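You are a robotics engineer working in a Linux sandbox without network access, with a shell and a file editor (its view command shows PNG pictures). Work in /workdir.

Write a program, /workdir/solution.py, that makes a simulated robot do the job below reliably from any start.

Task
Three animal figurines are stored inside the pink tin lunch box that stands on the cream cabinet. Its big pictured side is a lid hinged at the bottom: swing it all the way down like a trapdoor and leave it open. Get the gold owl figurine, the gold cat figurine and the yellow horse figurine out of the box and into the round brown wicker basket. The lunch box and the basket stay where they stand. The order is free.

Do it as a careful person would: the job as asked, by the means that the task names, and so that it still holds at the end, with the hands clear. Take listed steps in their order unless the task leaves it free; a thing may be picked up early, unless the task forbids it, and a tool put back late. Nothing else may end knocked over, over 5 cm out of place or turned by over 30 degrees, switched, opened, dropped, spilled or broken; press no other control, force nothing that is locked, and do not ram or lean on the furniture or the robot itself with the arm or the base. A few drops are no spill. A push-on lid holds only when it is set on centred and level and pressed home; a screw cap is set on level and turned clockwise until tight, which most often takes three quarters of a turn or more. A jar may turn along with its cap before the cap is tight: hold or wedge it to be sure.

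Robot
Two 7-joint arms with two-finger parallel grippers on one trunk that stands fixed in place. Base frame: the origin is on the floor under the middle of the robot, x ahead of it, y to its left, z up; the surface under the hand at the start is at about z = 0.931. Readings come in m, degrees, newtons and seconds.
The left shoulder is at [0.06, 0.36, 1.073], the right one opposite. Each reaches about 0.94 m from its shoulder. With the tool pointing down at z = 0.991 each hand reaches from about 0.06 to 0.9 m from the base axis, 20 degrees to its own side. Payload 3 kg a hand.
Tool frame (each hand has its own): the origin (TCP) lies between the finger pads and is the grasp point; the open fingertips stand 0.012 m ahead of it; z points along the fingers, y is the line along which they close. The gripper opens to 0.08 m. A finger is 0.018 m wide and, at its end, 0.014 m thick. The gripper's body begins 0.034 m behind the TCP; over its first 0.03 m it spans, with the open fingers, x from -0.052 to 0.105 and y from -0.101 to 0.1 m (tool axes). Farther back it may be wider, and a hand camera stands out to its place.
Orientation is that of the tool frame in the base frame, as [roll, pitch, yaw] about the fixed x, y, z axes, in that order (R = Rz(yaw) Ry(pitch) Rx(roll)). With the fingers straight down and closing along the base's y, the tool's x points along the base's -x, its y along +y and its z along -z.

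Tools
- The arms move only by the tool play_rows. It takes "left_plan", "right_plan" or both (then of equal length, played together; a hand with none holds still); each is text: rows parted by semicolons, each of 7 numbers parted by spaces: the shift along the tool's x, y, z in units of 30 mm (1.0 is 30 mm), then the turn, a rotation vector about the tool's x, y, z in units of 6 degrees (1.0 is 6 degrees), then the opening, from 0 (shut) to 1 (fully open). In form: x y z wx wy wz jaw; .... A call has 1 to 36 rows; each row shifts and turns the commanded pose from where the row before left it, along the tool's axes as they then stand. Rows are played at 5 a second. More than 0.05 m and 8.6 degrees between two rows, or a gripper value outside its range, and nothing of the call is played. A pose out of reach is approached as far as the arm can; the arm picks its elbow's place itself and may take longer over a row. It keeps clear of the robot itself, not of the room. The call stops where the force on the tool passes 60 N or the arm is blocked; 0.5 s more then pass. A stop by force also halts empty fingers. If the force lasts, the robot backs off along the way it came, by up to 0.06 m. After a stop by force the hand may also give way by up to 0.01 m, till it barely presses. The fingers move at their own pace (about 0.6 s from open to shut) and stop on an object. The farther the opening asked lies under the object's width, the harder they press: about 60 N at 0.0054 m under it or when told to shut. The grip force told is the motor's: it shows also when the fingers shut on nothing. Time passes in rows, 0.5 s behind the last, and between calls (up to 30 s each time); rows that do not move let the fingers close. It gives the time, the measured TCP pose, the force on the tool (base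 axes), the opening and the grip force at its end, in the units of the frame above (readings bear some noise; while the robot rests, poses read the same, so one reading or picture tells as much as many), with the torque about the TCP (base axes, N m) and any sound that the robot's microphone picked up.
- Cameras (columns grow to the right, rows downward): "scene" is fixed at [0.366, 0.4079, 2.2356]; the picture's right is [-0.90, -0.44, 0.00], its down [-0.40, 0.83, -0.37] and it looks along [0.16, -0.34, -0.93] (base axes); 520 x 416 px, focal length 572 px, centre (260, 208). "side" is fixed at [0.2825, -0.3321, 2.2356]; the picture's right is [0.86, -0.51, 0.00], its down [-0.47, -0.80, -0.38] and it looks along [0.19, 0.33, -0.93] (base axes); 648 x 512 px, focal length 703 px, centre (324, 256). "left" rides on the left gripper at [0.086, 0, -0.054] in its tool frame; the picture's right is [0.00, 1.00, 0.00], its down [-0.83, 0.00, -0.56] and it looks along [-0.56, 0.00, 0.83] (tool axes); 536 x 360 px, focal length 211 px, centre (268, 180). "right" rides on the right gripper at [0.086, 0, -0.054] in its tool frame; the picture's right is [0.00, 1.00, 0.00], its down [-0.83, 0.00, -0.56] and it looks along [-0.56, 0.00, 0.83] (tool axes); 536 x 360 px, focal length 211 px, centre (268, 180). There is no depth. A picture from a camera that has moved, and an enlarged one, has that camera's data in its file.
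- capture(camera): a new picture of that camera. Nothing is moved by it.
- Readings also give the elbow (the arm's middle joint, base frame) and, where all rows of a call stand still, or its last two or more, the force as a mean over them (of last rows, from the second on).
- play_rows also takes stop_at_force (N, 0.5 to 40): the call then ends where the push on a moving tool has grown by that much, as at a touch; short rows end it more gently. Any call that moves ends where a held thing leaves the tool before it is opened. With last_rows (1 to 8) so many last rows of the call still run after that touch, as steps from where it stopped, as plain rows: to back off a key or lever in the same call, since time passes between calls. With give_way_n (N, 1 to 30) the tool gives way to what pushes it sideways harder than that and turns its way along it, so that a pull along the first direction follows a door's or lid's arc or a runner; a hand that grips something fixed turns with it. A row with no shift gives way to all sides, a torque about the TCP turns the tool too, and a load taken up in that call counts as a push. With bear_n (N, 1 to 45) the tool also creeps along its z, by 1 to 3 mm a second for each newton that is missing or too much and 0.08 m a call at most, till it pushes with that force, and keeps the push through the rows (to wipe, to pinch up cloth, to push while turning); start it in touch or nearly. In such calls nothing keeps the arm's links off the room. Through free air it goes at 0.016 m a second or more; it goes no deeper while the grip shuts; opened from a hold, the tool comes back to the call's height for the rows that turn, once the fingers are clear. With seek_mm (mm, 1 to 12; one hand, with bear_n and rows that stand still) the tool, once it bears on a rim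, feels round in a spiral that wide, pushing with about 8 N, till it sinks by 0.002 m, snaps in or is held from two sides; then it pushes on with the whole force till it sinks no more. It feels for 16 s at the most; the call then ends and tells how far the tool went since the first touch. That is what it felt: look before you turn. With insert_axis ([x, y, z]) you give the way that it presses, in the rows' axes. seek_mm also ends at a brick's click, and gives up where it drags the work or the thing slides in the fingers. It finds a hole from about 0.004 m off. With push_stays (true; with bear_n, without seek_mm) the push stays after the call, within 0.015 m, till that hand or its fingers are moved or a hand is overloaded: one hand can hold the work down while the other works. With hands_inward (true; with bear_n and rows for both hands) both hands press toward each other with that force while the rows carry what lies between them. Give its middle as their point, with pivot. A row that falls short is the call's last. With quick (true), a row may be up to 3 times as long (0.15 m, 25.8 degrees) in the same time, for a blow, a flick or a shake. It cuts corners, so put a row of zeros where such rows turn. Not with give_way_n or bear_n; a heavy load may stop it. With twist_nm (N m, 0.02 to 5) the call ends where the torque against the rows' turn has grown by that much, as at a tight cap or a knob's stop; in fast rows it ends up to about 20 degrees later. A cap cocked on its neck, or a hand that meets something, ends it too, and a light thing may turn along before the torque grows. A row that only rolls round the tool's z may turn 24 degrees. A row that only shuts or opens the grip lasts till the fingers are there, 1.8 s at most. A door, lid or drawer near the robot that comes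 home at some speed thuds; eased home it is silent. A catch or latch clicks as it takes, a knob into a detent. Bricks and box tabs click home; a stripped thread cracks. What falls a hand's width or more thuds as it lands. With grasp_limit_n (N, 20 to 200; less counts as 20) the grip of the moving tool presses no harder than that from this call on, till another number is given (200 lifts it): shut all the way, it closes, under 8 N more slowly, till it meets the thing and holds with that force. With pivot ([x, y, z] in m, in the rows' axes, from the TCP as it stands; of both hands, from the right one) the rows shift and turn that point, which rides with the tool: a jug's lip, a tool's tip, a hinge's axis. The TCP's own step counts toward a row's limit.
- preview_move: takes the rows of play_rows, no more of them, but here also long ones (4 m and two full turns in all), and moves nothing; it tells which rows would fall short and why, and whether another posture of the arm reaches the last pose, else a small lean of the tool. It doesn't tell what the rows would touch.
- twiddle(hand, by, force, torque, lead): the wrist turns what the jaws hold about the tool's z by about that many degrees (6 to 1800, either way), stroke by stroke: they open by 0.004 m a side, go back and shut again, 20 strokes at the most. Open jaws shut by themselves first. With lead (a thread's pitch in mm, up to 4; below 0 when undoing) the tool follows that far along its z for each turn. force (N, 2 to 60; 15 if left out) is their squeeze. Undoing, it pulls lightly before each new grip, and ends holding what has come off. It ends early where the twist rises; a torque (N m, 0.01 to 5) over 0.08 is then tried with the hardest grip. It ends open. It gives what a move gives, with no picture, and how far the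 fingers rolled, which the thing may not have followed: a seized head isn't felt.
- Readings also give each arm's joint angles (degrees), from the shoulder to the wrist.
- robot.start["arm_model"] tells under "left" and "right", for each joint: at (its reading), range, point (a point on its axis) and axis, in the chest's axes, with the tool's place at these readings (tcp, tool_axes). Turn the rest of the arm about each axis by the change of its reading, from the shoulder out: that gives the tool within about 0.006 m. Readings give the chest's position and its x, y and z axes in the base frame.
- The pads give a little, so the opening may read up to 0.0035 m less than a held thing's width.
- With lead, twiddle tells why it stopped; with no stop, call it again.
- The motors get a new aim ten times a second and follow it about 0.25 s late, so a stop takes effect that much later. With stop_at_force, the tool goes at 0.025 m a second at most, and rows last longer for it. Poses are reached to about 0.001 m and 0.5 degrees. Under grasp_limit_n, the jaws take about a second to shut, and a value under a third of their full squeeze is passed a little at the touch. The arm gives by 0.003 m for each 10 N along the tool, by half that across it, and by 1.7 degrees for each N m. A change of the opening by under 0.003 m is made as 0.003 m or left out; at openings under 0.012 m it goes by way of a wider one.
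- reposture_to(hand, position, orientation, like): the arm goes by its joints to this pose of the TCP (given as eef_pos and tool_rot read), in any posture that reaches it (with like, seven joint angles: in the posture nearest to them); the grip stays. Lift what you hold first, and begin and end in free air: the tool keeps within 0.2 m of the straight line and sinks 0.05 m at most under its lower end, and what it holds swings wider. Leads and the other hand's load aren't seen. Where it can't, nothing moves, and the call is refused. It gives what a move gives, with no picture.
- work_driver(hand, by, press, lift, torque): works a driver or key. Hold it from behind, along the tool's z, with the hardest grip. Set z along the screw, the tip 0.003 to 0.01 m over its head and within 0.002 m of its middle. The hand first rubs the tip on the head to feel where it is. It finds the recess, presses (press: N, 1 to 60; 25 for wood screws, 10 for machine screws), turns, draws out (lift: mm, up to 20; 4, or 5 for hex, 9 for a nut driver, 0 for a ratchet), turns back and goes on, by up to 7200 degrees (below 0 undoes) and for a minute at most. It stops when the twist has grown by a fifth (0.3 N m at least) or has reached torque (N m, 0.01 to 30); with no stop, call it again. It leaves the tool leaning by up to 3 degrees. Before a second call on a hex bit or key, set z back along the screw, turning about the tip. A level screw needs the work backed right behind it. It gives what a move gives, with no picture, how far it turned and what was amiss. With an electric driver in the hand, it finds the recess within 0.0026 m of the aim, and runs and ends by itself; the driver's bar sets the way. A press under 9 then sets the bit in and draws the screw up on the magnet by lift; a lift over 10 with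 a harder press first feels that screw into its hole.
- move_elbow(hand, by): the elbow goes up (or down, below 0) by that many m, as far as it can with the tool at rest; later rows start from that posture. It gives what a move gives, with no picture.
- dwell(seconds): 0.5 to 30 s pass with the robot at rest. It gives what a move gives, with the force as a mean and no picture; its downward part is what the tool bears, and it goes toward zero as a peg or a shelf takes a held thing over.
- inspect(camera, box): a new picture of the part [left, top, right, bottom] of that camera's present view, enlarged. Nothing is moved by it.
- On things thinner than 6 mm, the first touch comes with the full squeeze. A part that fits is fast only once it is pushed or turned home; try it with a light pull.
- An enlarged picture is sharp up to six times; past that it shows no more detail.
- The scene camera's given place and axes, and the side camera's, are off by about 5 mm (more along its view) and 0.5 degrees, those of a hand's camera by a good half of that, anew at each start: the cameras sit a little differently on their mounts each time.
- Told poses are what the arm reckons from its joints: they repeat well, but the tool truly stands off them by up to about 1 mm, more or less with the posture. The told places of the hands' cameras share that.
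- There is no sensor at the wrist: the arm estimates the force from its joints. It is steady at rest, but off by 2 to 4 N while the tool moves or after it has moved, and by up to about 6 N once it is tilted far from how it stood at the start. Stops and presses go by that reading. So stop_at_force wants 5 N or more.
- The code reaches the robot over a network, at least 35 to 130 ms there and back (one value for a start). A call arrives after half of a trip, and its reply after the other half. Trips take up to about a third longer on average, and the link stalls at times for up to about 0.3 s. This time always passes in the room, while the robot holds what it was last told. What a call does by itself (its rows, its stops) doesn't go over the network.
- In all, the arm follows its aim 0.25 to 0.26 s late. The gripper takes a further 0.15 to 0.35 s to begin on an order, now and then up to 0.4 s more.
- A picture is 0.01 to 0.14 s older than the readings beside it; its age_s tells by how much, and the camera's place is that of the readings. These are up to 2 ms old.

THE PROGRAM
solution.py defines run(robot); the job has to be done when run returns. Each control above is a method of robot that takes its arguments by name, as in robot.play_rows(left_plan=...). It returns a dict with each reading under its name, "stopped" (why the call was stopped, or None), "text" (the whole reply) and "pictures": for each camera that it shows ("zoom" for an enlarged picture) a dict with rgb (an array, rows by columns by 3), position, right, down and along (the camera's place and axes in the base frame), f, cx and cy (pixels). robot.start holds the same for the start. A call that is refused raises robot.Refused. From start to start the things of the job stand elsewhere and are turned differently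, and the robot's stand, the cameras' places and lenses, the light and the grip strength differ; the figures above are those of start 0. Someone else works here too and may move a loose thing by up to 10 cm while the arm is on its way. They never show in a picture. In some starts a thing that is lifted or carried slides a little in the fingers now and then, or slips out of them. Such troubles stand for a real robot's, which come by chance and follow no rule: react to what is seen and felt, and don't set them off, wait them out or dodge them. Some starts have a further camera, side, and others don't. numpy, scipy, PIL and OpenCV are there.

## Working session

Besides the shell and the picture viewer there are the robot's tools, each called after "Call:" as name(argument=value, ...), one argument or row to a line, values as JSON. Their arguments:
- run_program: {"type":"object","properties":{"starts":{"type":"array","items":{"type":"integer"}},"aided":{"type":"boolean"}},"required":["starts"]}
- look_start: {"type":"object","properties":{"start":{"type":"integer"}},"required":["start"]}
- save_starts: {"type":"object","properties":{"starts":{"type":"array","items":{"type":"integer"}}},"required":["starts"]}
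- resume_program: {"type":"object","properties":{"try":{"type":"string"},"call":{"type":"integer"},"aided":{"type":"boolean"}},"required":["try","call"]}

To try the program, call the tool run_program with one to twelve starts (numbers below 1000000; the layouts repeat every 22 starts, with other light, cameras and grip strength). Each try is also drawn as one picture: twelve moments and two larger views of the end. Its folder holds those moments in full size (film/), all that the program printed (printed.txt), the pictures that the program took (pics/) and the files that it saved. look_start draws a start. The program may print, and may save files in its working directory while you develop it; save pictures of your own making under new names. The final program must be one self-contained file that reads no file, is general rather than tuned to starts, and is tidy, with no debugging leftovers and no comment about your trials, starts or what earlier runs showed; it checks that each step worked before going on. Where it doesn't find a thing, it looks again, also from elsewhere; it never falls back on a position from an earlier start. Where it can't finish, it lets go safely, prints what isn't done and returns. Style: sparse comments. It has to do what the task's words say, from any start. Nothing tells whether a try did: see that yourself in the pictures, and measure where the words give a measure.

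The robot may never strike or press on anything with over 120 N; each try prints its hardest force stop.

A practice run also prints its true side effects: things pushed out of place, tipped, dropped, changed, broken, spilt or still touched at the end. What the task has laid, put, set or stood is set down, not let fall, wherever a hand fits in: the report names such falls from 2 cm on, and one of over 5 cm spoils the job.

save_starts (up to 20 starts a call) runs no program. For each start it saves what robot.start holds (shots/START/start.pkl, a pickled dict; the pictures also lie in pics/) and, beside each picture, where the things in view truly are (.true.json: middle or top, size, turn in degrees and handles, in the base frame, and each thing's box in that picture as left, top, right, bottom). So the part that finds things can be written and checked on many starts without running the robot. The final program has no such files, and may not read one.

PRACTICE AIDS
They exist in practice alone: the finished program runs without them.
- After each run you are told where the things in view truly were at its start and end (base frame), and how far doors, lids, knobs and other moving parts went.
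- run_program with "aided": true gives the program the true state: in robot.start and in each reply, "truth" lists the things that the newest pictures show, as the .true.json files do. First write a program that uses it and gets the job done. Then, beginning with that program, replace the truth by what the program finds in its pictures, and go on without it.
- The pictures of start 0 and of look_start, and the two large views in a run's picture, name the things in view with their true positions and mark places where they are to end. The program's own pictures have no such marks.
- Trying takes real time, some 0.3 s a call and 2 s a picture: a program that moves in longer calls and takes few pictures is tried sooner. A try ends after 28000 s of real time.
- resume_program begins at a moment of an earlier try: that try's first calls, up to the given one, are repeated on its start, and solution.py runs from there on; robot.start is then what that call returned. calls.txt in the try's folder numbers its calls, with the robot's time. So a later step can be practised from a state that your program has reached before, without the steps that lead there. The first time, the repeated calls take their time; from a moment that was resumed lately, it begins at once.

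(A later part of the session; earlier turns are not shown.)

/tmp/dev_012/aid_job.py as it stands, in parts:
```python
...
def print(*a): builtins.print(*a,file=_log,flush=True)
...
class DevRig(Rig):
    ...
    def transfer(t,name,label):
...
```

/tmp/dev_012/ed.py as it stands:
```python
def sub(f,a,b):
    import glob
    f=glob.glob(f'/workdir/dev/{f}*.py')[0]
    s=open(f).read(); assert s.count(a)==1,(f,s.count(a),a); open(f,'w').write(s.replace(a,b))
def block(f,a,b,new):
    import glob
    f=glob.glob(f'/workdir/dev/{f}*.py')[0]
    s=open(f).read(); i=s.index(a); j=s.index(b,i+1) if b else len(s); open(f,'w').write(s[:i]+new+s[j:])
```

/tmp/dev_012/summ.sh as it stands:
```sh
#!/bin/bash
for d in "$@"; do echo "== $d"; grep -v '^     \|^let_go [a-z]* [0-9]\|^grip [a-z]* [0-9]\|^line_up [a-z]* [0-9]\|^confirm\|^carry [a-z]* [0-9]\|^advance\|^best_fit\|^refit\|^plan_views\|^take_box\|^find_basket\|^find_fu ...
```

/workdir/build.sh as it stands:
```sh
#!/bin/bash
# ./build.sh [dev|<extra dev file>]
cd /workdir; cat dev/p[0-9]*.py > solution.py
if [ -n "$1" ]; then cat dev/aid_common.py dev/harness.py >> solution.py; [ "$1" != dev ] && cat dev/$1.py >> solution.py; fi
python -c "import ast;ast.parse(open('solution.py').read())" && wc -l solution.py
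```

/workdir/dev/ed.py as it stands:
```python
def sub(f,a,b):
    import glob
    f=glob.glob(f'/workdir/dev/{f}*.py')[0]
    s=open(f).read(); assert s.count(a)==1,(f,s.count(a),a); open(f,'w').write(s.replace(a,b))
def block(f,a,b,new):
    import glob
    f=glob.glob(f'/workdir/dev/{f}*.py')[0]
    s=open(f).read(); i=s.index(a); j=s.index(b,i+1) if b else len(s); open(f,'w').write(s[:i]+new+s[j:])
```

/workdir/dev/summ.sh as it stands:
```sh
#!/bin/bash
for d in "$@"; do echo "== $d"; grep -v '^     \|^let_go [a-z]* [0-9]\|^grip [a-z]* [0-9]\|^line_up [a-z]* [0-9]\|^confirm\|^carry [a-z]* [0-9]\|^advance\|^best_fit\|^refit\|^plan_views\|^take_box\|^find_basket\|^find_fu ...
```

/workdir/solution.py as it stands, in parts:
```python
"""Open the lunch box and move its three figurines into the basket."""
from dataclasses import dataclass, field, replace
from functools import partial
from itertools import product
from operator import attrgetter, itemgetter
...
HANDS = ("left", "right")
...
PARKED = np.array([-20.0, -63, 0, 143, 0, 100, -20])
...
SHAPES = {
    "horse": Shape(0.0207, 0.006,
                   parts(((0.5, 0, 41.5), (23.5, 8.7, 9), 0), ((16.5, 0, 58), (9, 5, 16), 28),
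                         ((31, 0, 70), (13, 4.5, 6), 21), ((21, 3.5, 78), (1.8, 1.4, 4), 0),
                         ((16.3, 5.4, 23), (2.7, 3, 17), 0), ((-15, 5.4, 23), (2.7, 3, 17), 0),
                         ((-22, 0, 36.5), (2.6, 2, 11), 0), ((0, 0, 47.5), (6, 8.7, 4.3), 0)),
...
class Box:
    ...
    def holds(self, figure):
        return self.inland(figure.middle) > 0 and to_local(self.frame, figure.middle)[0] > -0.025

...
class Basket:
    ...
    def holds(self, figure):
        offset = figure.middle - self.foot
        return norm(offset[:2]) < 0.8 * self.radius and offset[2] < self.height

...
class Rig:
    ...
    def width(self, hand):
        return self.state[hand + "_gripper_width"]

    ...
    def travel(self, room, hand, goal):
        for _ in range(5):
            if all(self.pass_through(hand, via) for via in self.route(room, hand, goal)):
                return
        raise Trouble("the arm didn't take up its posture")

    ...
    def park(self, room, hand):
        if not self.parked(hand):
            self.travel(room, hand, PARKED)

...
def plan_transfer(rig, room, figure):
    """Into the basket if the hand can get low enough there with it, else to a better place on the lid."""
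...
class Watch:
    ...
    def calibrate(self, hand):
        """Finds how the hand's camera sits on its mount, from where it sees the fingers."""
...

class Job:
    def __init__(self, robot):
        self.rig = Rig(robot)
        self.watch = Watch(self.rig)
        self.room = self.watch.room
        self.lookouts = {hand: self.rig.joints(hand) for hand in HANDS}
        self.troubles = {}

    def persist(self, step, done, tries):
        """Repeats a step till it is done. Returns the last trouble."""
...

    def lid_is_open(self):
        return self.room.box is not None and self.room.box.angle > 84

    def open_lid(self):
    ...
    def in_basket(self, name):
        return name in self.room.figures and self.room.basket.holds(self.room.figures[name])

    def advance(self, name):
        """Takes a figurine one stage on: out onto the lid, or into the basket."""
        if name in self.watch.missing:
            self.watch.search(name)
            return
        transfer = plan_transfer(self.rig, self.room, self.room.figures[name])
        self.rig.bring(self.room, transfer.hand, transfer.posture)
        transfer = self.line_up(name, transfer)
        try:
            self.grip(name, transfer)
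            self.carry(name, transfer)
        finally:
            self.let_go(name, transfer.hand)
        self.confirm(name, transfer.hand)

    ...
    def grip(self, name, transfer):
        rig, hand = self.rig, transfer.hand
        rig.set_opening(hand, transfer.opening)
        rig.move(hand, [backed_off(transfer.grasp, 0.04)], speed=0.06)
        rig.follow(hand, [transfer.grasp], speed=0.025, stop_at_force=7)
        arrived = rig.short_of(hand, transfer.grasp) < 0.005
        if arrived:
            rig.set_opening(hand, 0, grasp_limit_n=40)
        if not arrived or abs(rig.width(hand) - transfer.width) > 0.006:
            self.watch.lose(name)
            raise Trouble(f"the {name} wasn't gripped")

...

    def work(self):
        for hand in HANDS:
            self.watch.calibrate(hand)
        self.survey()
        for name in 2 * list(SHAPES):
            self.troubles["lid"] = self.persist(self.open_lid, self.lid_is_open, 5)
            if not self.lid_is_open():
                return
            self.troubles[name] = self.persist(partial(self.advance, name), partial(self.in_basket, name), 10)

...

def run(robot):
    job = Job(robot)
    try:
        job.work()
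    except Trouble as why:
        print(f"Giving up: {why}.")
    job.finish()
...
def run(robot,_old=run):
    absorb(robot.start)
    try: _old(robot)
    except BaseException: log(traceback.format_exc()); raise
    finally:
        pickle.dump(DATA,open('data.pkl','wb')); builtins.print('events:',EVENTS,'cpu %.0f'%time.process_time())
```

```bash
cd /workdir/dev && cat > /tmp/e.py <<'EOF'
import sys; sys.path.insert(0,'/workdir/dev')
from ed import *
block('p8','        self.troubles = {}\n','    def lid_is_open','''        self.setbacks = dict.fromkeys(("lid", *SHAPES), 0.0)
        self.troubles = {}

    def survey(self):
        """Looks round from where the hands are, and if that fails from other places."""
        for share in (0, 0.3, 0.15, 0.6):
            try:
                return self.watch.survey()
            except Trouble:
                for hand in sorted(HANDS, key=self.rig.parked):
                    with suppress(Trouble):
                        self.rig.travel(self.room, hand, share * PARKED + (1 - share) * self.lookouts[hand])
        return self.watch.survey()

''')
sub('p8','transfer = plan_transfer(self.rig, self.room, self.room.figures[name])','transfer = plan_transfer(self.rig, self.room, self.room.figures[name], bold=self.setbacks[name] >= TURN)')
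sub('p8','''        if not arrived or abs(rig.width(hand) - transfer.width) > 0.006:
''','''        least = transfer.width - 0.008 if transfer.basket else 0
        if not (arrived and max(least, 0.004) < rig.width(hand) < transfer.width + 0.006):
''')
block('p8','    def work(self):','def run(robot)','''    def undone(self):
        return ["lid"] * (not self.lid_is_open()) + [name for name in SHAPES if not self.in_basket(name)]

    def rank(self, name):
        """The lid comes first. Figurines that give trouble take turns; lost ones and those outside go ahead."""
        figure = self.room.figures.get(name)
        return name != "lid", self.setbacks[name] // TURN, 1 + self.room.box.holds(figure) if figure else 0

    def work(self):
        for hand in HANDS:
            self.watch.calibrate(hand)
        self.survey()
        while self.undone():
            name = min(self.undone(), key=self.rank)
            if self.setbacks[name] >= 4 * TURN:
                return
            try:
                if name == "lid":
                    self.open_lid()
                else:
                    self.advance(name)
                self.setbacks[name] += 0.25
            except Trouble as why:
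                self.troubles[name] = why
                self.setbacks[name] += TURN if isinstance(why, Stuck) else 1
                if isinstance(why, Astray):
                    self.survey()

    def finish(self):
        for hand in HANDS:
            try:
                self.rig.park(self.room, hand)
            except Trouble as why:
                print(f"The {hand} arm isn't drawn back: {why}.")
        for name in self.undone():
            lack = "the lid isn't open" if name == "lid" else f"the {name} isn't in the basket"
            print(f"Not done: {lack} ({self.troubles.get(name, 'not got to')}).")


''')
sub('p8','class Job:\n','TURN = 3  # setbacks after which another figurine gets its turn\n\n\nclass Job:\n')
sub('p1','from dataclasses import dataclass, field, replace\nfrom functools import partial\n','from contextlib import suppress\nfrom dataclasses import dataclass, field, replace\n')
EOF
python /tmp/e.py; cd /workdir; grep -n partial dev/p*.py; ./build.sh dev; python -c "import ast;ast.parse(open('solution.py').read())"; grep -n 'was not found\|wasn.t found' dev/p7*
```

```text
2028 solution.py
64:            raise Astray("the lunch box wasn't found")
95:            raise Astray("the basket wasn't found")
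221:        raise Trouble(f"the {name} wasn't found")
```

```bash
cd /workdir && sed -i 's/raise Trouble(f"the {name} wasn.t found")/raise Stuck(f"the {name} wasn'"'"'t found")/' dev/p7_watch.py && grep -n 'Stuck' dev/p7* && ./build.sh dev
```

```text
221:        raise Stuck(f"the {name} wasn't found")
2028 solution.py
```

Call:
run_program(
  starts=[52,56,58,59,60,61,64,65],
  aided=true,
)

```text
start 52: the program ran to its end; ended at 389 s after 277 calls; force stops 0; side effects: none; picture: runs/013_start52/film.png
truly, at the start (base frame, m): lunch box lid middle [0.706, 0.277, 1.018], turned to 7.0 degrees (shut 0.0, open 90.0); owl figurine middle [0.735, 0.344, 0.972], turned -86.0 degrees; wicker basket middle [0.849, -0.07, 0.975], turned -46.0 degrees; horse figurine middle [0.748, 0.28, 0.968], turned -86.0 degrees; cat figurine middle [0.745, 0.214, 0.975], turned -86.0 degrees; paperback book middle [0.492, 0.55, 1.057], turned 4.0 degrees; paperback book middle [0.495, 0.574, 1.057], turned 4.0 degrees; paperback book middle [0.492, 0.597, 1.057], turned 4.0 degrees; paperback book middle [0.485, 0.619, 1.057], turned 4.0 degrees; paperback book middle [0.486, 0.645, 1.057], turned 4.0 degrees; paperback book middle [0.483, 0.668, 1.057], turned 4.0 degrees; lunch box middle [0.761, 0.281, 1.03], turned -86.0 degrees
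truly, at the end (base frame, m): lunch box lid middle [0.631, 0.271, 0.935], turned to 88.2 degrees (shut 0.0, open 90.0); owl figurine middle [0.868, -0.085, 0.973], turned -67.0 degrees; wicker basket middle [0.843, -0.072, 0.975], turned -45.0 degrees; horse figurine middle [0.82, -0.096, 0.97], turned -127.0 degrees; cat figurine middle [0.817, -0.051, 0.977], turned -6.0 degrees; paperback book middle [0.492, 0.55, 1.057], turned 4.0 degrees; paperback book middle [0.495, 0.574, 1.057], turned 4.0 degrees; paperback book middle [0.492, 0.597, 1.057], turned 4.0 degrees; paperback book middle [0.485, 0.619, 1.057], turned 4.0 degrees; paperback book middle [0.486, 0.645, 1.057], turned 4.0 degrees; paperback book middle [0.483, 0.668, 1.057], turned 4.0 degrees; paperback book middle [0.483, 0.693, 1.057], turned 4.0 degrees; paperback book middle [0.483, 0.716, 1.057], turned 4.0 degrees
truly, parts that move: lunch box lid turns from 0 (shut) to 90 (open) degrees: 7 at the start, 7 to 88.2 on the way, 88.2 at the end
events: ['refused', "#84 line_up horse: the horse isn't where it was", 'refused', 'refused'] cpu 52

start 56: the program ran to its end; ended at 355 s after 248 calls; force stops 0; side effects: none; picture: runs/013_start56/film.png
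truly, at the start (base frame, m): lunch box lid middle [0.762, 0.084, 1.022], turned to 7.0 degrees (shut 0.0, open 90.0); owl figurine middle [0.801, 0.146, 0.976], turned -94.0 degrees; wicker basket middle [0.855, -0.146, 0.982], turned -13.0 degrees; horse figurine middle [0.805, 0.081, 0.972], turned -94.0 degrees; cat figurine middle [0.793, 0.017, 0.979], turned -94.0 degrees; paperback book middle [0.595, 0.482, 1.063], turned -4.0 degrees; paperback book middle [0.601, 0.505, 1.063], turned -4.0 degrees
truly, at the end (base frame, m): lunch box lid middle [0.687, 0.088, 0.939], turned to 88.2 degrees (shut 0.0, open 90.0); owl figurine middle [0.814, -0.15, 0.978], turned -155.0 degrees; wicker basket middle [0.852, -0.149, 0.982], turned -11.0 degrees; horse figurine middle [0.86, -0.175, 0.974], turned -93.0 degrees; cat figurine middle [0.861, -0.119, 0.981], turned -40.0 degrees; paperback book middle [0.595, 0.482, 1.063], turned -4.0 degrees; paperback book middle [0.601, 0.505, 1.063], turned -4.0 degrees; paperback book middle [0.601, 0.528, 1.063], turned -4.0 degrees; paperback book middle [0.596, 0.551, 1.063], turned -4.0 degrees; paperback book middle [0.601, 0.576, 1.063], turned -4.0 degrees; paperback book middle [0.601, 0.599, 1.063], turned -4.0 degrees; paperback book middle [0.605, 0.624, 1.063], turned -4.0 degrees; paperback book middle [0.608, 0.647, 1.063], turned -4.0 degrees
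truly, parts that move: lunch box lid turns from 0 (shut) to 90 (open) degrees: 7 at the start, 7 to 88.2 on the way, 88.2 at the end
events: ["#109 line_up cat: the cat isn't where it was", '#118 plan_transfer : no way found to take the cat'] cpu 65

start 58: the program ran to its end; ended at 1584 s after 1208 calls; force stops 0; side effects: none; picture: runs/013_start58/film.png
truly, at the start (base frame, m): lunch box lid middle [0.767, 0.081, 1.014], turned to 7.0 degrees (shut 0.0, open 90.0); owl figurine middle [0.808, 0.143, 0.97], turned -95.0 degrees; wicker basket middle [0.583, -0.144, 0.972], turned 159.0 degrees; horse figurine middle [0.81, 0.077, 0.966], turned -95.0 degrees; cat figurine middle [0.798, 0.013, 0.973], turned -95.0 degrees; compact disc case middle [0.635, 0.495, 1.304], turned -98.0 degrees; compact disc case middle [0.635, 0.495, 1.294], turned -97.0 degrees; compact disc case middle [0.635, 0.495, 1.284], turned -92.0 degrees; compact disc case middle [0.635, 0.495, 1.274], turned -97.0 degrees; paperback book middle [0.606, 0.42, 1.056], turned -5.0 degrees; paperback book middle [0.613, 0.443, 1.056], turned -5.0 degrees; paperback book middle [0.614, 0.466, 1.056], turned -5.0 degrees; paperback book middle [0.61, 0.49, 1.056], turned -5.0 degrees; paperback book middle [0.616, 0.514, 1.056], turned -5.0 degrees; paperback book middle [0.616, 0.538, 1.056], turned -5.0 degrees; paperback book middle [0.621, 0.562, 1.056], turned -5.0 degrees
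truly, at the end (base frame, m): lunch box lid middle [0.693, 0.088, 0.931], turned to 88.2 degrees (shut 0.0, open 90.0); owl figurine middle [0.55, -0.16, 0.975], turned -100.0 degrees; wicker basket middle [0.583, -0.147, 0.972], turned 160.0 degrees; horse figurine middle [0.595, -0.121, 0.968], turned -87.0 degrees; cat figurine middle [0.6, -0.177, 0.975], turned -63.0 degrees; compact disc case middle [0.635, 0.495, 1.274], turned -97.0 degrees; compact disc case middle [0.635, 0.495, 1.284], turned -92.0 degrees; compact disc case middle [0.635, 0.495, 1.294], turned -97.0 degrees; compact disc case middle [0.635, 0.495, 1.304], turned -98.0 degrees; paperback book middle [0.606, 0.42, 1.056], turned -5.0 degrees; paperback book middle [0.613, 0.443, 1.056], turned -5.0 degrees; paperback book middle [0.61, 0.49, 1.056], turned -5.0 degrees; paperback book middle [0.614, 0.466, 1.056], turned -5.0 degrees; paperback book middle [0.616, 0.514, 1.056], turned -5.0 degrees; paperback book middle [0.616, 0.538, 1.056], turned -5.0 degrees; paperback book middle [0.621, 0.562, 1.056], turned -5.0 degrees
truly, parts that move: lunch box lid turns from 0 (shut) to 90 (open) degrees: 7 at the start, 7 to 90 on the way, 88.2 at the end
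Not done: the owl isn't in the basket (the owl wasn't found).
events: ['#142 carry cat: stopped in row 5 (right hand): the held thing left the tool; the comma', '#228 carry owl: something is in the way where the figurine should stand', '#288 carry owl: stopped in row 4 (right hand): the held thing left the tool; the comma', '#475 plan_views : no clear place to look from', '#639 plan_views : no clear place to look from', '#789 plan_views : no clear place to look from', "#958 advance owl: the owl wasn't found", "#1205 advance owl: the owl wasn't found"] cpu 557

start 59: the program ran to its end; ended at 368 s after 263 calls; force stops 0; side effects: none; picture: runs/013_start59/film.png
truly, at the start (base frame, m): lunch box lid middle [0.617, 0.129, 1.016], turned to 7.0 degrees (shut 0.0, open 90.0); owl figurine middle [0.652, 0.194, 0.97], turned -90.0 degrees; wicker basket middle [0.547, -0.125, 0.975], turned 159.0 degrees; horse figurine middle [0.66, 0.129, 0.966], turned -90.0 degrees; cat figurine middle [0.652, 0.064, 0.973], turned -90.0 degrees; paperback book middle [0.584, 0.482, 1.053], turned 0.0 degrees; paperback book middle [0.588, 0.505, 1.053], turned 0.0 degrees; lunch box middle [0.673, 0.129, 1.029], turned -90.0 degrees; paperback book middle [0.587, 0.528, 1.053], turned 0.0 degrees; paperback book middle [0.581, 0.551, 1.053], turned 0.0 degrees; paperback book middle [0.584, 0.576, 1.053], turned 0.0 degrees; paperback book middle [0.582, 0.6, 1.053], turned 0.0 degrees; paperback book middle [0.585, 0.625, 1.053], turned 0.0 degrees; paperback book middle [0.587, 0.648, 1.053], turned 0.0 degrees
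truly, at the end (base frame, m): lunch box lid middle [0.542, 0.128, 0.932], turned to 88.2 degrees (shut 0.0, open 90.0); owl figurine middle [0.542, -0.161, 0.972], turned -82.0 degrees; wicker basket middle [0.547, -0.124, 0.975], turned 158.0 degrees; horse figurine middle [0.571, -0.125, 0.968], turned -85.0 degrees; cat figurine middle [0.536, -0.088, 0.975], turned -124.0 degrees; paperback book middle [0.584, 0.482, 1.053], turned 0.0 degrees; paperback book middle [0.588, 0.505, 1.053], turned 0.0 degrees; paperback book middle [0.587, 0.528, 1.053], turned 0.0 degrees; paperback book middle [0.581, 0.551, 1.053], turned 0.0 degrees; paperback book middle [0.584, 0.576, 1.053], turned 0.0 degrees; paperback book middle [0.582, 0.6, 1.053], turned 0.0 degrees; paperback book middle [0.585, 0.625, 1.053], turned 0.0 degrees; paperback book middle [0.587, 0.648, 1.053], turned 0.0 degrees
truly, parts that move: lunch box lid turns from 0 (shut) to 90 (open) degrees: 7 at the start, 7 to 88.2 on the way, 88.2 at the end
events: ['#122 carry cat: stopped in row 6 (right hand): the held thing left the tool; the comma'] cpu 62

start 60: the program ran to its end; ended at 589 s after 419 calls; force stops 0; side effects: lunch box was pushed out of place; picture: runs/013_start60/film.png
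truly, at the start (base frame, m): lunch box lid middle [0.652, 0.126, 1.015], turned to 7.0 degrees (shut 0.0, open 90.0); owl figurine middle [0.687, 0.19, 0.971], turned -90.0 degrees; wicker basket middle [0.653, -0.167, 0.974], turned 17.0 degrees; horse figurine middle [0.695, 0.125, 0.967], turned -90.0 degrees; cat figurine middle [0.687, 0.06, 0.974], turned -90.0 degrees; paperback book middle [0.564, 0.479, 1.055], turned 0.0 degrees; paperback book middle [0.569, 0.502, 1.055], turned 0.0 degrees; paperback book middle [0.568, 0.525, 1.055], turned 0.0 degrees; lunch box middle [0.707, 0.125, 1.028], turned -90.0 degrees; paperback book middle [0.562, 0.549, 1.055], turned 0.0 degrees; paperback book middle [0.565, 0.574, 1.055], turned 0.0 degrees; paperback book middle [0.564, 0.597, 1.055], turned 0.0 degrees; paperback book middle [0.566, 0.622, 1.055], turned 0.0 degrees; paperback book middle [0.568, 0.645, 1.055], turned 0.0 degrees
truly, at the end (base frame, m): lunch box lid middle [0.632, 0.061, 0.933], turned to 88.2 degrees (shut 0.0, open 90.0); owl figurine middle [0.647, -0.131, 0.972], turned -86.0 degrees; wicker basket middle [0.653, -0.166, 0.974], turned 17.0 degrees; horse figurine middle [0.677, -0.165, 0.969], turned -91.0 degrees; cat figurine middle [0.789, 0.009, 0.974], turned -11.0 degrees; paperback book middle [0.564, 0.479, 1.055], turned 0.0 degrees; paperback book middle [0.569, 0.502, 1.055], turned 0.0 degrees; paperback book middle [0.568, 0.525, 1.055], turned 0.0 degrees; paperback book middle [0.562, 0.549, 1.055], turned 0.0 degrees; paperback book middle [0.565, 0.574, 1.055], turned 0.0 degrees; paperback book middle [0.564, 0.597, 1.055], turned 0.0 degrees; paperback book middle [0.566, 0.622, 1.055], turned 0.0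 degrees; paperback book middle [0.568, 0.645, 1.055], turned 0.0 degrees
truly, parts that move: lunch box lid turns from 0 (shut) to 90 (open) degrees: 7 at the start, 7 to 88.2 on the way, 88.2 at the end
Not done: the cat isn't in the basket (the lunch box isn't as expected).
events: ["#107 grip cat: the cat wasn't gripped", '#123 plan_transfer : no way found to take the cat', '#208 carry cat: stopped in row 2 (right hand): the held thing left the tool; the comma', "#243 grip cat: the cat wasn't gripped", "#259 examine (array([0.693, 0.123, 0.931]), 0.11): the lunch box isn't as expected", "#275 take_box : the lunch box wasn't found", "#275 take_box : the lunch box wasn't found", 'refused', "#325 grip cat: the cat wasn't gripped", "#341 examine (array([0.703, 0.108, 0.93 ]), 0.11): the lunch box isn't as expected", "#355 take_box : the lunch box wasn't found", "#383 grip cat: the cat wasn't gripped", "#400 examine (array([0.718, 0.093, 0.929]), 0.11): the lunch box isn't as expected", "#415 take_box : the lunch box wasn't found"] cpu 153

start 61: the program ran to its end; ended at 1032 s after 799 calls; force stops 0; side effects: none; picture: runs/013_start61/film.png
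truly, at the start (base frame, m): lunch box lid middle [0.771, 0.131, 1.024], turned to 7.0 degrees (shut 0.0, open 90.0); owl figurine middle [0.803, 0.197, 0.979], turned -89.0 degrees; wicker basket middle [0.806, -0.117, 0.986], turned 44.0 degrees; horse figurine middle [0.812, 0.132, 0.975], turned -89.0 degrees; cat figurine middle [0.806, 0.067, 0.982], turned -89.0 degrees; paperback book middle [0.57, 0.542, 1.068], turned 1.0 degrees; paperback book middle [0.575, 0.565, 1.068], turned 1.0 degrees; paperback book middle [0.573, 0.588, 1.068], turned 1.0 degrees; paperback book middle [0.567, 0.611, 1.068], turned 1.0 degrees
truly, at the end (base frame, m): lunch box lid middle [0.698, 0.13, 0.943], turned to 88.2 degrees (shut 0.0, open 90.0); owl figurine middle [0.785, -0.091, 0.981], turned -82.0 degrees; wicker basket middle [0.806, -0.117, 0.986], turned 44.0 degrees; horse figurine middle [0.598, 0.169, 0.953], turned 119.0 degrees; cat figurine middle [0.783, -0.143, 0.984], turned -86.0 degrees; paperback book middle [0.57, 0.542, 1.068], turned 1.0 degrees; paperback book middle [0.575, 0.565, 1.068], turned 1.0 degrees; paperback book middle [0.573, 0.588, 1.068], turned 1.0 degrees; paperback book middle [0.567, 0.611, 1.068], turned 1.0 degrees; paperback book middle [0.57, 0.636, 1.068], turned 1.0 degrees; paperback book middle [0.567, 0.659, 1.068], turned 1.0 degrees; paperback book middle [0.569, 0.684, 1.068], turned 1.0 degrees; paperback book middle [0.571, 0.708, 1.068], turned 1.0 degrees
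truly, parts that move: lunch box lid turns from 0 (shut) to 90 (open) degrees: 7 at the start, 7 to 88.2 on the way, 88.2 at the end
Not done: the horse isn't in the basket (no clear place to look from).
events: ['refused', '#87 carry horse: stopped in row 5 (right hand): the held thing left the tool; the comma', "#226 advance horse: the horse wasn't found", "#473 advance horse: the horse wasn't found", "#602 advance horse: the horse wasn't found", '#700 plan_views : no clear place to look from', '#795 plan_views : no clear place to look from'] cpu 253

start 64: the program ran to its end; ended at 365 s after 260 calls; force stops 0; side effects: none; picture: runs/013_start64/film.png
truly, at the start (base frame, m): lunch box lid middle [0.652, 0.189, 1.021], turned to 7.1 degrees (shut 0.0, open 90.0); owl figurine middle [0.686, 0.254, 0.977], turned -90.0 degrees; wicker basket middle [0.667, -0.104, 0.98], turned -36.0 degrees; horse figurine middle [0.694, 0.189, 0.974], turned -90.0 degrees; cat figurine middle [0.688, 0.124, 0.981], turned -90.0 degrees; paperback book middle [0.497, 0.541, 1.062], turned 0.0 degrees; paperback book middle [0.502, 0.564, 1.062], turned 0.0 degrees; paperback book middle [0.5, 0.587, 1.062], turned 0.0 degrees; paperback book middle [0.494, 0.611, 1.062], turned 0.0 degrees; paperback book middle [0.498, 0.636, 1.062], turned 0.0 degrees
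truly, at the end (base frame, m): lunch box lid middle [0.588, 0.193, 0.94], turned to 88.2 degrees (shut 0.0, open 90.0); owl figurine middle [0.631, -0.107, 0.979], turned -86.0 degrees; wicker basket middle [0.664, -0.105, 0.98], turned -34.0 degrees; horse figurine middle [0.675, -0.136, 0.975], turned -89.0 degrees; cat figurine middle [0.665, -0.069, 0.982], turned -114.0 degrees; paperback book middle [0.497, 0.541, 1.062], turned 0.0 degrees; paperback book middle [0.502, 0.564, 1.062], turned 0.0 degrees; paperback book middle [0.5, 0.587, 1.062], turned 0.0 degrees; paperback book middle [0.494, 0.611, 1.062], turned 0.0 degrees; paperback book middle [0.498, 0.636, 1.062], turned 0.0 degrees; paperback book middle [0.495, 0.659, 1.062], turned 0.0 degrees; paperback book middle [0.498, 0.684, 1.062], turned 0.0 degrees; paperback book middle [0.5, 0.707, 1.062], turned 0.0 degrees
truly, parts that move: lunch box lid turns from 0 (shut) to 90 (open) degrees: 7.1 at the start, 7.1 to 89.2 on the way, 88.2 at the end
events: ["#107 line_up cat: the cat isn't where it was", '#119 plan_transfer : no way found to take the cat'] cpu 63

start 65: the program ran to its end; ended at 615 s after 410 calls; force stops 0; side effects: none; picture: runs/013_start65/film.png
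truly, at the start (base frame, m): lunch box lid middle [0.712, 0.062, 1.01], turned to 7.0 degrees (shut 0.0, open 90.0); owl figurine middle [0.75, 0.124, 0.969], turned -95.0 degrees; wicker basket middle [0.561, -0.226, 0.971], turned -168.0 degrees; horse figurine middle [0.753, 0.059, 0.965], turned -95.0 degrees; cat figurine middle [0.742, -0.005, 0.972], turned -95.0 degrees; paperback book middle [0.551, 0.467, 1.054], turned -5.0 degrees; paperback book middle [0.557, 0.49, 1.054], turned -5.0 degrees; paperback book middle [0.558, 0.513, 1.054], turned -5.0 degrees; lunch box middle [0.766, 0.058, 1.022], turned -95.0 degrees; paperback book middle [0.554, 0.537, 1.054], turned -5.0 degrees; paperback book middle [0.559, 0.562, 1.054], turned -5.0 degrees; paperback book middle [0.559, 0.585, 1.054], turned -5.0 degrees; paperback book middle [0.564, 0.61, 1.054], turned -5.0 degrees
truly, at the end (base frame, m): lunch box lid middle [0.675, 0.022, 0.93], turned to 88.2 degrees (shut 0.0, open 90.0); owl figurine middle [0.584, -0.204, 0.971], turned -98.0 degrees; wicker basket middle [0.561, -0.226, 0.971], turned -168.0 degrees; horse figurine middle [0.575, -0.254, 0.967], turned -91.0 degrees; cat figurine middle [0.826, -0.029, 0.972], turned -153.0 degrees; paperback book middle [0.551, 0.467, 1.054], turned -5.0 degrees; paperback book middle [0.557, 0.49, 1.054], turned -5.0 degrees; paperback book middle [0.558, 0.513, 1.054], turned -5.0 degrees; paperback book middle [0.554, 0.537, 1.054], turned -5.0 degrees; paperback book middle [0.559, 0.562, 1.054], turned -5.0 degrees; paperback book middle [0.559, 0.585, 1.054], turned -5.0 degrees; paperback book middle [0.564, 0.61, 1.054], turned -5.0 degrees; paperback book middle [0.567, 0.633,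 1.054], turned -5.0 degrees
truly, parts that move: lunch box lid turns from 0 (shut) to 90 (open) degrees: 7 at the start, 7 to 88.6 on the way, 88.2 at the end
Not done: the cat isn't in the basket (the cat wasn't gripped).
events: ["#114 grip cat: the cat wasn't gripped", '#128 plan_transfer : no way found to take the cat', "#207 grip cat: the cat wasn't gripped", "#241 grip cat: the cat wasn't gripped", "#270 grip cat: the cat wasn't gripped", "#300 grip cat: the cat wasn't gripped", "#332 grip cat: the cat wasn't gripped", "#368 grip cat: the cat wasn't gripped", "#403 grip cat: the cat wasn't gripped"] cpu 128
```

```bash
cd /workdir && dev/summ.sh runs/013_start65 | head -60; grep -n '#19[5-9]\|#20[0-9]\|#21[0-2]' runs/013_start65/log.txt | cut -c1-220
```

```text
== runs/013_start65
survey  3.5s box err [-1.7 -0.3 -1.4 -0.1  0.4 -0.2] true [0.723 0.061] basket err [-1.9 -0.8 -1.4 -0.7  1.2] true [0.561, -0.226]
plan_lid  0.2s ((10, -0.075, 1), 'left')
find_figure  1.6s 0.62 cat err [ 0.1 -1.4 -1.9] 3deg
find_figure  2.1s 0.52 horse err [-2.3 -1.8 -3.1] 2deg
find_figure  1.9s 0.58 owl err [ 1.   0.2 -2.1] 3deg
examine (array([0.742, 0.059, 0.927]), 0.11) 6.1s []
plan_transfer  0.7s hand left lean 75 w 0.0110 open 0.0310 fall 0.000 cost 0.1 LID goal [0.575 0.029 0.998]
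compare  0.1s 0.71 horse err [-1.9 -0.4 -2.7] 1deg | prior horse err [-2.3 -1.8 -3.1] 2deg
compare  0.1s 0.61 horse err [-5.2  0.5 -1.5] 1deg | prior horse err [-3.1 -0.5 -1.7] 1deg
plan_transfer  1.7s hand right lean 0 w 0.0110 open 0.0310 fall 0.000 cost 1.3 BASKET goal [ 0.555 -0.255  0.994]
compare  0.1s 0.69 horse err [-2.7  0.5 -1.3] 1deg | prior horse err [-3.1 -0.5 -1.7] 1deg
compare  0.1s 0.73 horse err [-2.7  0.3 -1.2] 2deg | prior horse err [-5.4  0.7 -1.3] 3deg
plan_transfer  2.6s hand right lean 75 w 0.0293 open 0.0353 fall 0.000 cost 4.2 LID goal [0.589 0.03  1.002]
compare  0.1s 0.71 cat err [-0.4  0.5 -1.4] 1deg | prior cat err [ 0.1 -0.4 -1.9] 3deg
grip cat TROUBLE the cat wasn't gripped
compare  0.1s 0.64 owl err [-2.1  0.4 -1.3] 0deg | prior owl err [ 0.   0.2 -2.1] 2deg
find_figure  2.0s 0.58 cat err [-0.2 -0.3 -2.6] 11deg
examine (array([0.742, 0.06 , 0.926]), 0.11) 2.8s []
plan_transfer  TROUBLE no way found to take the cat
plan_transfer  2.0s hand left lean 80 w 0.0341 open 0.0401 fall 0.000 cost 3.7 LID goal [0.594 0.026 0.999]
compare  0.1s 0.55 owl err [-2.1 -0.4 -1.2] 1deg | prior owl err [-2.1  0.4 -1.3] 0deg
compare  0.1s 0.68 owl err [-2.6 -0.3  0.5] 2deg | prior owl err [-1.2 -1.2  0.8] 1deg
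plan_transfer  2.8s hand right lean 10 w 0.0341 open 0.0541 fall 0.000 cost 1.4 BASKET goal [ 0.583 -0.205  0.995]
compare  0.1s 0.76 owl err [-0.8  0.9  0.7] 1deg | prior owl err [-1.2 -1.2  0.8] 1deg
compare  0.1s 0.59 owl err [-0.6  1.3  1.1] 0deg | prior owl err [ 1.2 -0.1  1.6] 3deg
plan_transfer  5.9s hand left lean 73 w 0.0276 open 0.0366 fall 0.000 cost 15.4 LID goal [0.582 0.037 1.   ]
compare  0.1s 0.73 cat err [ 0.5  0.2 -2.6] 2deg | prior cat err [-0.2 -0.3 -2.6] 11deg
grip cat TROUBLE the cat wasn't gripped
find_figure  2.2s 0.62 cat err [ 1.  -1.8 -2.5] 2deg
examine (array([0.743, 0.06 , 0.926]), 0.11) 5.0s []
plan_transfer  5.7s hand right lean 71 w 0.0284 open 0.0374 fall 0.000 cost 15.7 LID goal [0.594 0.023 1.012]
compare  0.1s 0.73 cat err [ 0.4  0.3 -3.1] 1deg | prior cat err [ 1.  -1.8 -2.5] 2deg
grip cat TROUBLE the cat wasn't gripped
find_figure  2.4s 0.65 cat err [-1.1 -0.7 -2. ] 1deg
examine (array([0.749, 0.053, 0.926]), 0.11) 3.0s []
plan_transfer  6.0s hand right lean 83 w 0.0287 open 0.0377 fall 0.000 cost 11.9 LID goal [0.596 0.019 1.002]
compare  0.1s 0.78 cat err [ 0.8 -0.2 -2.1] 1deg | prior cat err [-1.1 -0.7 -2. ] 1deg
grip cat TROUBLE the cat wasn't gripped
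find_figure  2.3s 0.66 cat err [-0.8 -0.  -1.8] 5deg
examine (array([0.747, 0.052, 0.926]), 0.11) 3.9s []
plan_transfer  6.5s hand right lean 82 w 0.0292 open 0.0382 fall 0.000 cost 14.4 LID goal [0.605 0.009 1.007]
compare  0.1s 0.75 cat err [-0.3  0.9 -1.6] 1deg | prior cat err [-0.8 -0.  -1.8] 5deg
grip cat TROUBLE the cat wasn't gripped
find_figure  2.3s 0.62 cat err [ 0.8  0.5 -1.6] 0deg
examine (array([0.758, 0.052, 0.926]), 0.11) 5.1s []
plan_transfer  4.9s hand right lean 84 w 0.0290 open 0.0380 fall 0.000 cost 10.3 LID goal [ 0.62  -0.004  1.005]
compare  0.1s 0.76 cat err [ 0.2  0.4 -1.8] 0deg | prior cat err [ 0.8  0.5 -1.6] 0deg
grip cat TROUBLE the cat wasn't gripped
find_figure  2.4s 0.63 cat err [ 4.8 -1.1 -2. ] 7deg
examine (array([0.763, 0.047, 0.926]), 0.11) 5.2s []
plan_transfer  6.0s hand left lean 85 w 0.0277 open 0.0367 fall 0.000 cost 15.6 LID goal [ 0.627 -0.012  1.009]
compare  0.1s 0.48 cat err [ 4.5  0.9 -2.1] 13deg | prior cat err [ 4.8 -1.1 -2. ] 7deg
grip cat TROUBLE the cat wasn't gripped
find_figure  2.3s 0.61 cat err [ 1.3 -0.3 -2. ] 4deg
examine (array([0.767, 0.045, 0.926]), 0.11) 3.0s []
plan_transfer  6.0s hand right lean 88 w 0.0280 open 0.0370 fall 0.000 cost 11.5 LID goal [ 0.629 -0.012  1.004]
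compare  0.1s 0.74 cat err [ 1.   0.5 -2.2] 1deg | prior cat err [ 1.3 -0.3 -2. ] 4deg
grip cat TROUBLE the cat wasn't gripped
323:     #195 repo l 283.3 [0.6989, -0.0011, 1.0082] F [4.2, -2.1, 1.3] w 0.0799 q [   2   28   32  108 -136   38  -83] dq 0 gap 0.075 
324:     #196 play l 284.2 [0.6989, -0.0011, 1.0069] F [4.0, -1.8, 1.1] w 0.0799 q [   2   28   32  108 -136   38  -83]  gap 0.074 
339:     #204 play l 290.3 [0.6989, -0.001, 1.0069] F [4.1, -2.2, 1.9] w 0.0379 q [   2   28   32  108 -136   38  -83]  gap 0.074 
340:     #205 play l 291.4 [0.7173, -0.0041, 1.0015] F [4.0, -2.1, 1.5] w 0.0379 q [   3   31   31  104 -136   38  -85]  gap 0.067 
341:     #206 play l 293.8 [0.7546, -0.0107, 0.9892] F [1.2, 0.5, 0.8] w 0.0379 q [   4   38   30   95 -137   36  -88]  gap 0.057 
342:     #207 play l 296.2 [0.7547, -0.0108, 0.9892] F [0.5, -1.0, 3.5] w 0.0 q [   5   38   30   95 -137   36  -88]  gap 0.056 
344:     #208 play l 298.2 [0.7544, -0.0107, 0.9891] F [3.0, -1.4, 1.6] w 0.012 q [   5   38   30   95 -137   36  -88]  gap 0.056 
345:     #209 play l 300.3 [0.704, -0.0027, 1.0454] F [2.9, -1.6, 1.1] w 0.012 q [   4   25   30  106 -132   35  -87]  gap 0.082 
346:     #210 play l 302.5 [0.7039, -0.0029, 1.045] F [3.1, -1.3, 1.2] w 0.0797 q [   4   25   30  106 -132   35  -87]  gap 0.082 
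350:     #211 repo l 304.1 [0.6784, 0.0117, 1.0648] F [4.3, -2.1, 1.2] w 0.0797 q [ -12   22   45  110 -106   30  -69] dq 2 gap 0.080 
351:     #212 repo l 305.6 [0.6518, 0.014, 1.1041] F [3.4, -2.9, 1.8] w 0.0797 q [-29  19  62 114 -79  24 -53] dq 2 gap 0.075 
```

```bash
cd /workdir && cat dev/aid_common.py dev/pics.py; sed -n 1,74p dev/util.py
```

```text
SHELF_TRUE={0:(-.292,.178),1:(-.228,.25),2:(-.128,.25),3:(-.179,.249),4:(-.286,.31),5:(-.134,.251),6:(-.124,.25),7:(-.336,.25),8:(-.291,.185),9:(-.252,.25),10:(-.137,.249),11:(-.357,.248),12:(-.285,.286),13:(-.258,.249),14:(-.287,.221),15:(-.131,.25),16:(-.185,.251),17:(-.29,.312),18:(-.294,.177),19:(-.374,.251),20:(-.253,.249),21:(-.29,.30)}
PIV_TRUE=np.array([[0.733,0.187],[0.706,0.132],[0.592,0.171],[0.634,0.225],[0.778,0.037],[0.548,0.091],[0.603,0.111],[0.845,0.091],[0.716,0.277],[0.723,0.105],[0.585,0.215],[0.85,0.191],[0.773,0.083],[0.675,0.255],[0.778,0.08],[0.628,0.129],[0.663,0.125],[0.781,0.131],[0.699,0.279],[0.766,-0.334],[0.663,0.189],[0.723,0.061]])
def true_fig(n,t):
    sc=t['size'][2]/{'owl':0.084,'cat':0.0905,'horse':0.0765}[n]
    R=turn(UP,t['yaw']-90.0)
    p=np.array(t['centre']); p[2]=t['foot_top_z'][0]
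    if n=='horse': p-=R[:,0]*0.008*sc
    return Figure(n,pose(p,R),sc)
def true_box(T):
    l=T['lunch box lid']; p=np.array(l['pivot']); ax=np.array(l['axis'])
    return Box(aim(p,UP,np.cross(UP,ax)),(T['lunch box']['foot_top_z'][1]-T['lunch box']['foot_top_z'][0])/0.2055 if 'lunch box' in T else 1.0,l['now'])
def true_room(T):
    box=true_box(T); b=T['wicker basket']; z=b['foot_top_z'][0]
    k=int(np.argmin(norm(PIV_TRUE-box.frame[:2,3])))
    return Room(z,box,Basket(np.array([*b['centre'][:2],z]),b['size'][0]/2,b['size'][2]),box.frame@pose(np.array([*SHELF_TRUE[k],0])),
                {n:true_fig(n,T[n+' figurine']) for n in SHAPES},shifted(box.frame,-0.005*UP),(SHELF_TRUE[k][0]-0.045,SHELF_TRUE[k][0]+0.495,SHELF_TRUE[k][1]-0.665))
import sys; sys.path.insert(0,'/workdir/dev')
from show import *
def room_of(d):
    r=d['room']; return Room(r['table'],r['box'] and Box(*r['box']),r['basket'] and Basket(*r['basket']),r['shelf'],{n:Figure(n,*f) for n,f in r['figures'].items()},r['top'],r['edges'])
def view_of(d):
    v=View(d['cam'],d['pic'],rig_of(d).balls_before(d['cam'])); v.frame=v.corrected(d['offset'])
    if d['white'] is not None: v.tones-=d['white']
    return v
if __name__=='__main__':
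    L=[]
    for a in sys.argv[1:]:
        run,idx=a.split(':'); D=load_data(run)
        for i in map(int,idx.split(',')):
            d=D[i]; r=room_of(d); L.append((overlay(d['pic']['rgb'],view_of(d),[t for t in (r.box,r.basket,*r.figures.values()) if t],r),f"{run[-3:]} {i} {d['label'][:24]}"))
    sheet(L,'a',3 if len(L)!=4 else 2)
import json,glob,pickle,sys,os
sys.path.insert(0,'/workdir')
import numpy as np,cv2
from mont import mont
np.set_printoptions(precision=4, suppress=True, linewidth=200)
for f in sorted(glob.glob('/workdir/dev/p[0-9]*.py')): exec(compile(open(f).read(),f,'exec'))
exec(open('/workdir/dev/aid_common.py').read())
def load_truth(s):
    T={};B=[]
    for k in (s%22,s%22+22):
        for f in glob.glob(f'/workdir/shots/{k}/pics/*.true.json'):
            for t in json.load(open(f))['things']:
                T[t['name']]=t
    return T
def load_start(s): return pickle.load(open(f'/workdir/shots/{s}/start.pkl','rb'))
def load_pic(f):
    f=f.replace('.png','').replace('.json','')
    c={k:np.array(v) if isinstance(v,list) else v for k,v in json.load(open(f+'.json')).items()}
    c['rgb']=cv2.imread(f+'.png')[...,::-1].copy(); return c
def proj(c,P):
    d=np.asarray(P)-c['position']; z=d@c['along']
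    return np.stack([c['cx']+c['f']*(d@c['right'])/z,c['cy']+c['f']*(d@c['down'])/z],-1)-0.5
SPH=unit(np.random.default_rng(0).normal(size=(400,3)))
def draw_fig(im,c,fig,k=1,col=(0,255,0)):
    sh=fig.shape
    ring=heading(np.arange(0,360,15.))*sh.foot_radius
    for P in [np.vstack([ring,ring+sh.foot_height*UP])]+[m+(SPH*s)@turn(EY,p).T for m,s,p in sh.parts]:
        u=(proj(c,to_world(fig.frame,P*fig.scale))+0.5)*k-0.5
        cv2.polylines(im,[cv2.convexHull((u*16).astype(np.int32))],True,col,1,cv2.LINE_AA,4)
def load_data(run):
    D=pickle.load(open(glob.glob(f'/workdir/runs/{run}*/data.pkl')[0] if not os.path.exists(run) else run,'rb'))
    for d in D: d['pic']['rgb']=cv2.imdecode(d['pic']['rgb'],1); d['pic']['camera']=d['cam']
    return D
class FakeRobot:
    Refused=ValueError
    def __init__(s,start): s.start=start
_RIG=[]
def rig_at(start):
    if not _RIG: _RIG.append(Rig(FakeRobot(load_start(0))))
    _RIG[0].state=dict(start); return _RIG[0]
def rig_of(d):
    st={}
    for h in HANDS:
        st[h+'_eef_pos']=d['tools'][h][:3,3]; st[h+'_tool_rot']=Rotation.from_matrix(d['tools'][h][:3,:3]).as_euler('xyz',degrees=True); st[h+'_joint angles']=d['q'][h]; st[h+'_gripper_width']=d['w'][h]
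    return rig_at(st)
def overlay(rgb,view,things,room,k=1):
    im=cv2.resize((rgb*(0.55+0.45*view.free[...,None])).astype(np.uint8),None,fx=k,fy=k,interpolation=cv2.INTER_CUBIC)
    for t in things:
        s=t.outline(view.eye)[0][visible_strokes(t,view,room.with_thing(t)),0]
        for u in (view.project(s)+0.5)*k-0.5: cv2.circle(im,tuple((u*16).astype(int)),16,(0,255,255),-1,cv2.LINE_AA,4)
    return im
def box_err(b,t): return np.r_[to_local(t.frame,b.frame[:3,3])*1000,twist(t.frame,b.frame)[2],(b.scale-t.scale)*100,b.angle-t.angle].round(1)
import re
CAM=[0.004,0.004,0.008,0.35,0.35,0.35]*2+[0.002,0.002,0.004,0.2,0.2,0.2]*2
RUNS=['006_start3']+[f'007_start{s}' for s in (44,49,51,52,56,62,63)]
def calibrated(run):
    "data with d['view'] white-balanced and calibrated against the true box"
    D=load_data(run); white={}
    for d in D:
        v=d['view']=View(d['cam'],d['pic'],rig_of(d).balls_before(d['cam']))
        if d['cam'] not in white: white[d['cam']]=v.commonest_tone(lattice(pose(0.93*UP),np.arange(0.4,0.85,0.015),np.arange(-0.4,0.3,0.015)))
        v.tones-=white[d['cam']]
    f=f'/tmp/cal_{run}.npy'
    if not os.path.exists(f):
        off=np.zeros((4,6)); cov=np.diag(np.r_[0.0007,0.0007,0.0007,0.5,0.003,0.3,CAM]**2)
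        for pat in ('start|shut|gap','opened|inside|out_readyfull_horse','in_readyfull_horse','out_readyfull_cat','in_readyfull_cat','out_readyfull_owl'):
            X=[d for d in D if re.match(pat,d['label'])]
            if not X: continue
            room=true_room(X[-1]['truth']); c=np.diag(np.r_[0.0007,0.0007,0.0007,0.5,0.003,0.3,CAM]**2); c[6:,6:]=cov[6:,6:]
            r=fit_edges(Fit(room.box,c,off),[d['view'] for d in X],room,(0.006,0.005,0.003,0.002,0.002)); cov,off=r.covariance,r.offsets
        np.save(f,off)
    off=np.load(f)
    for d in D: d['view'].frame=d['view'].corrected(off[d['view'].index])
    return D
```

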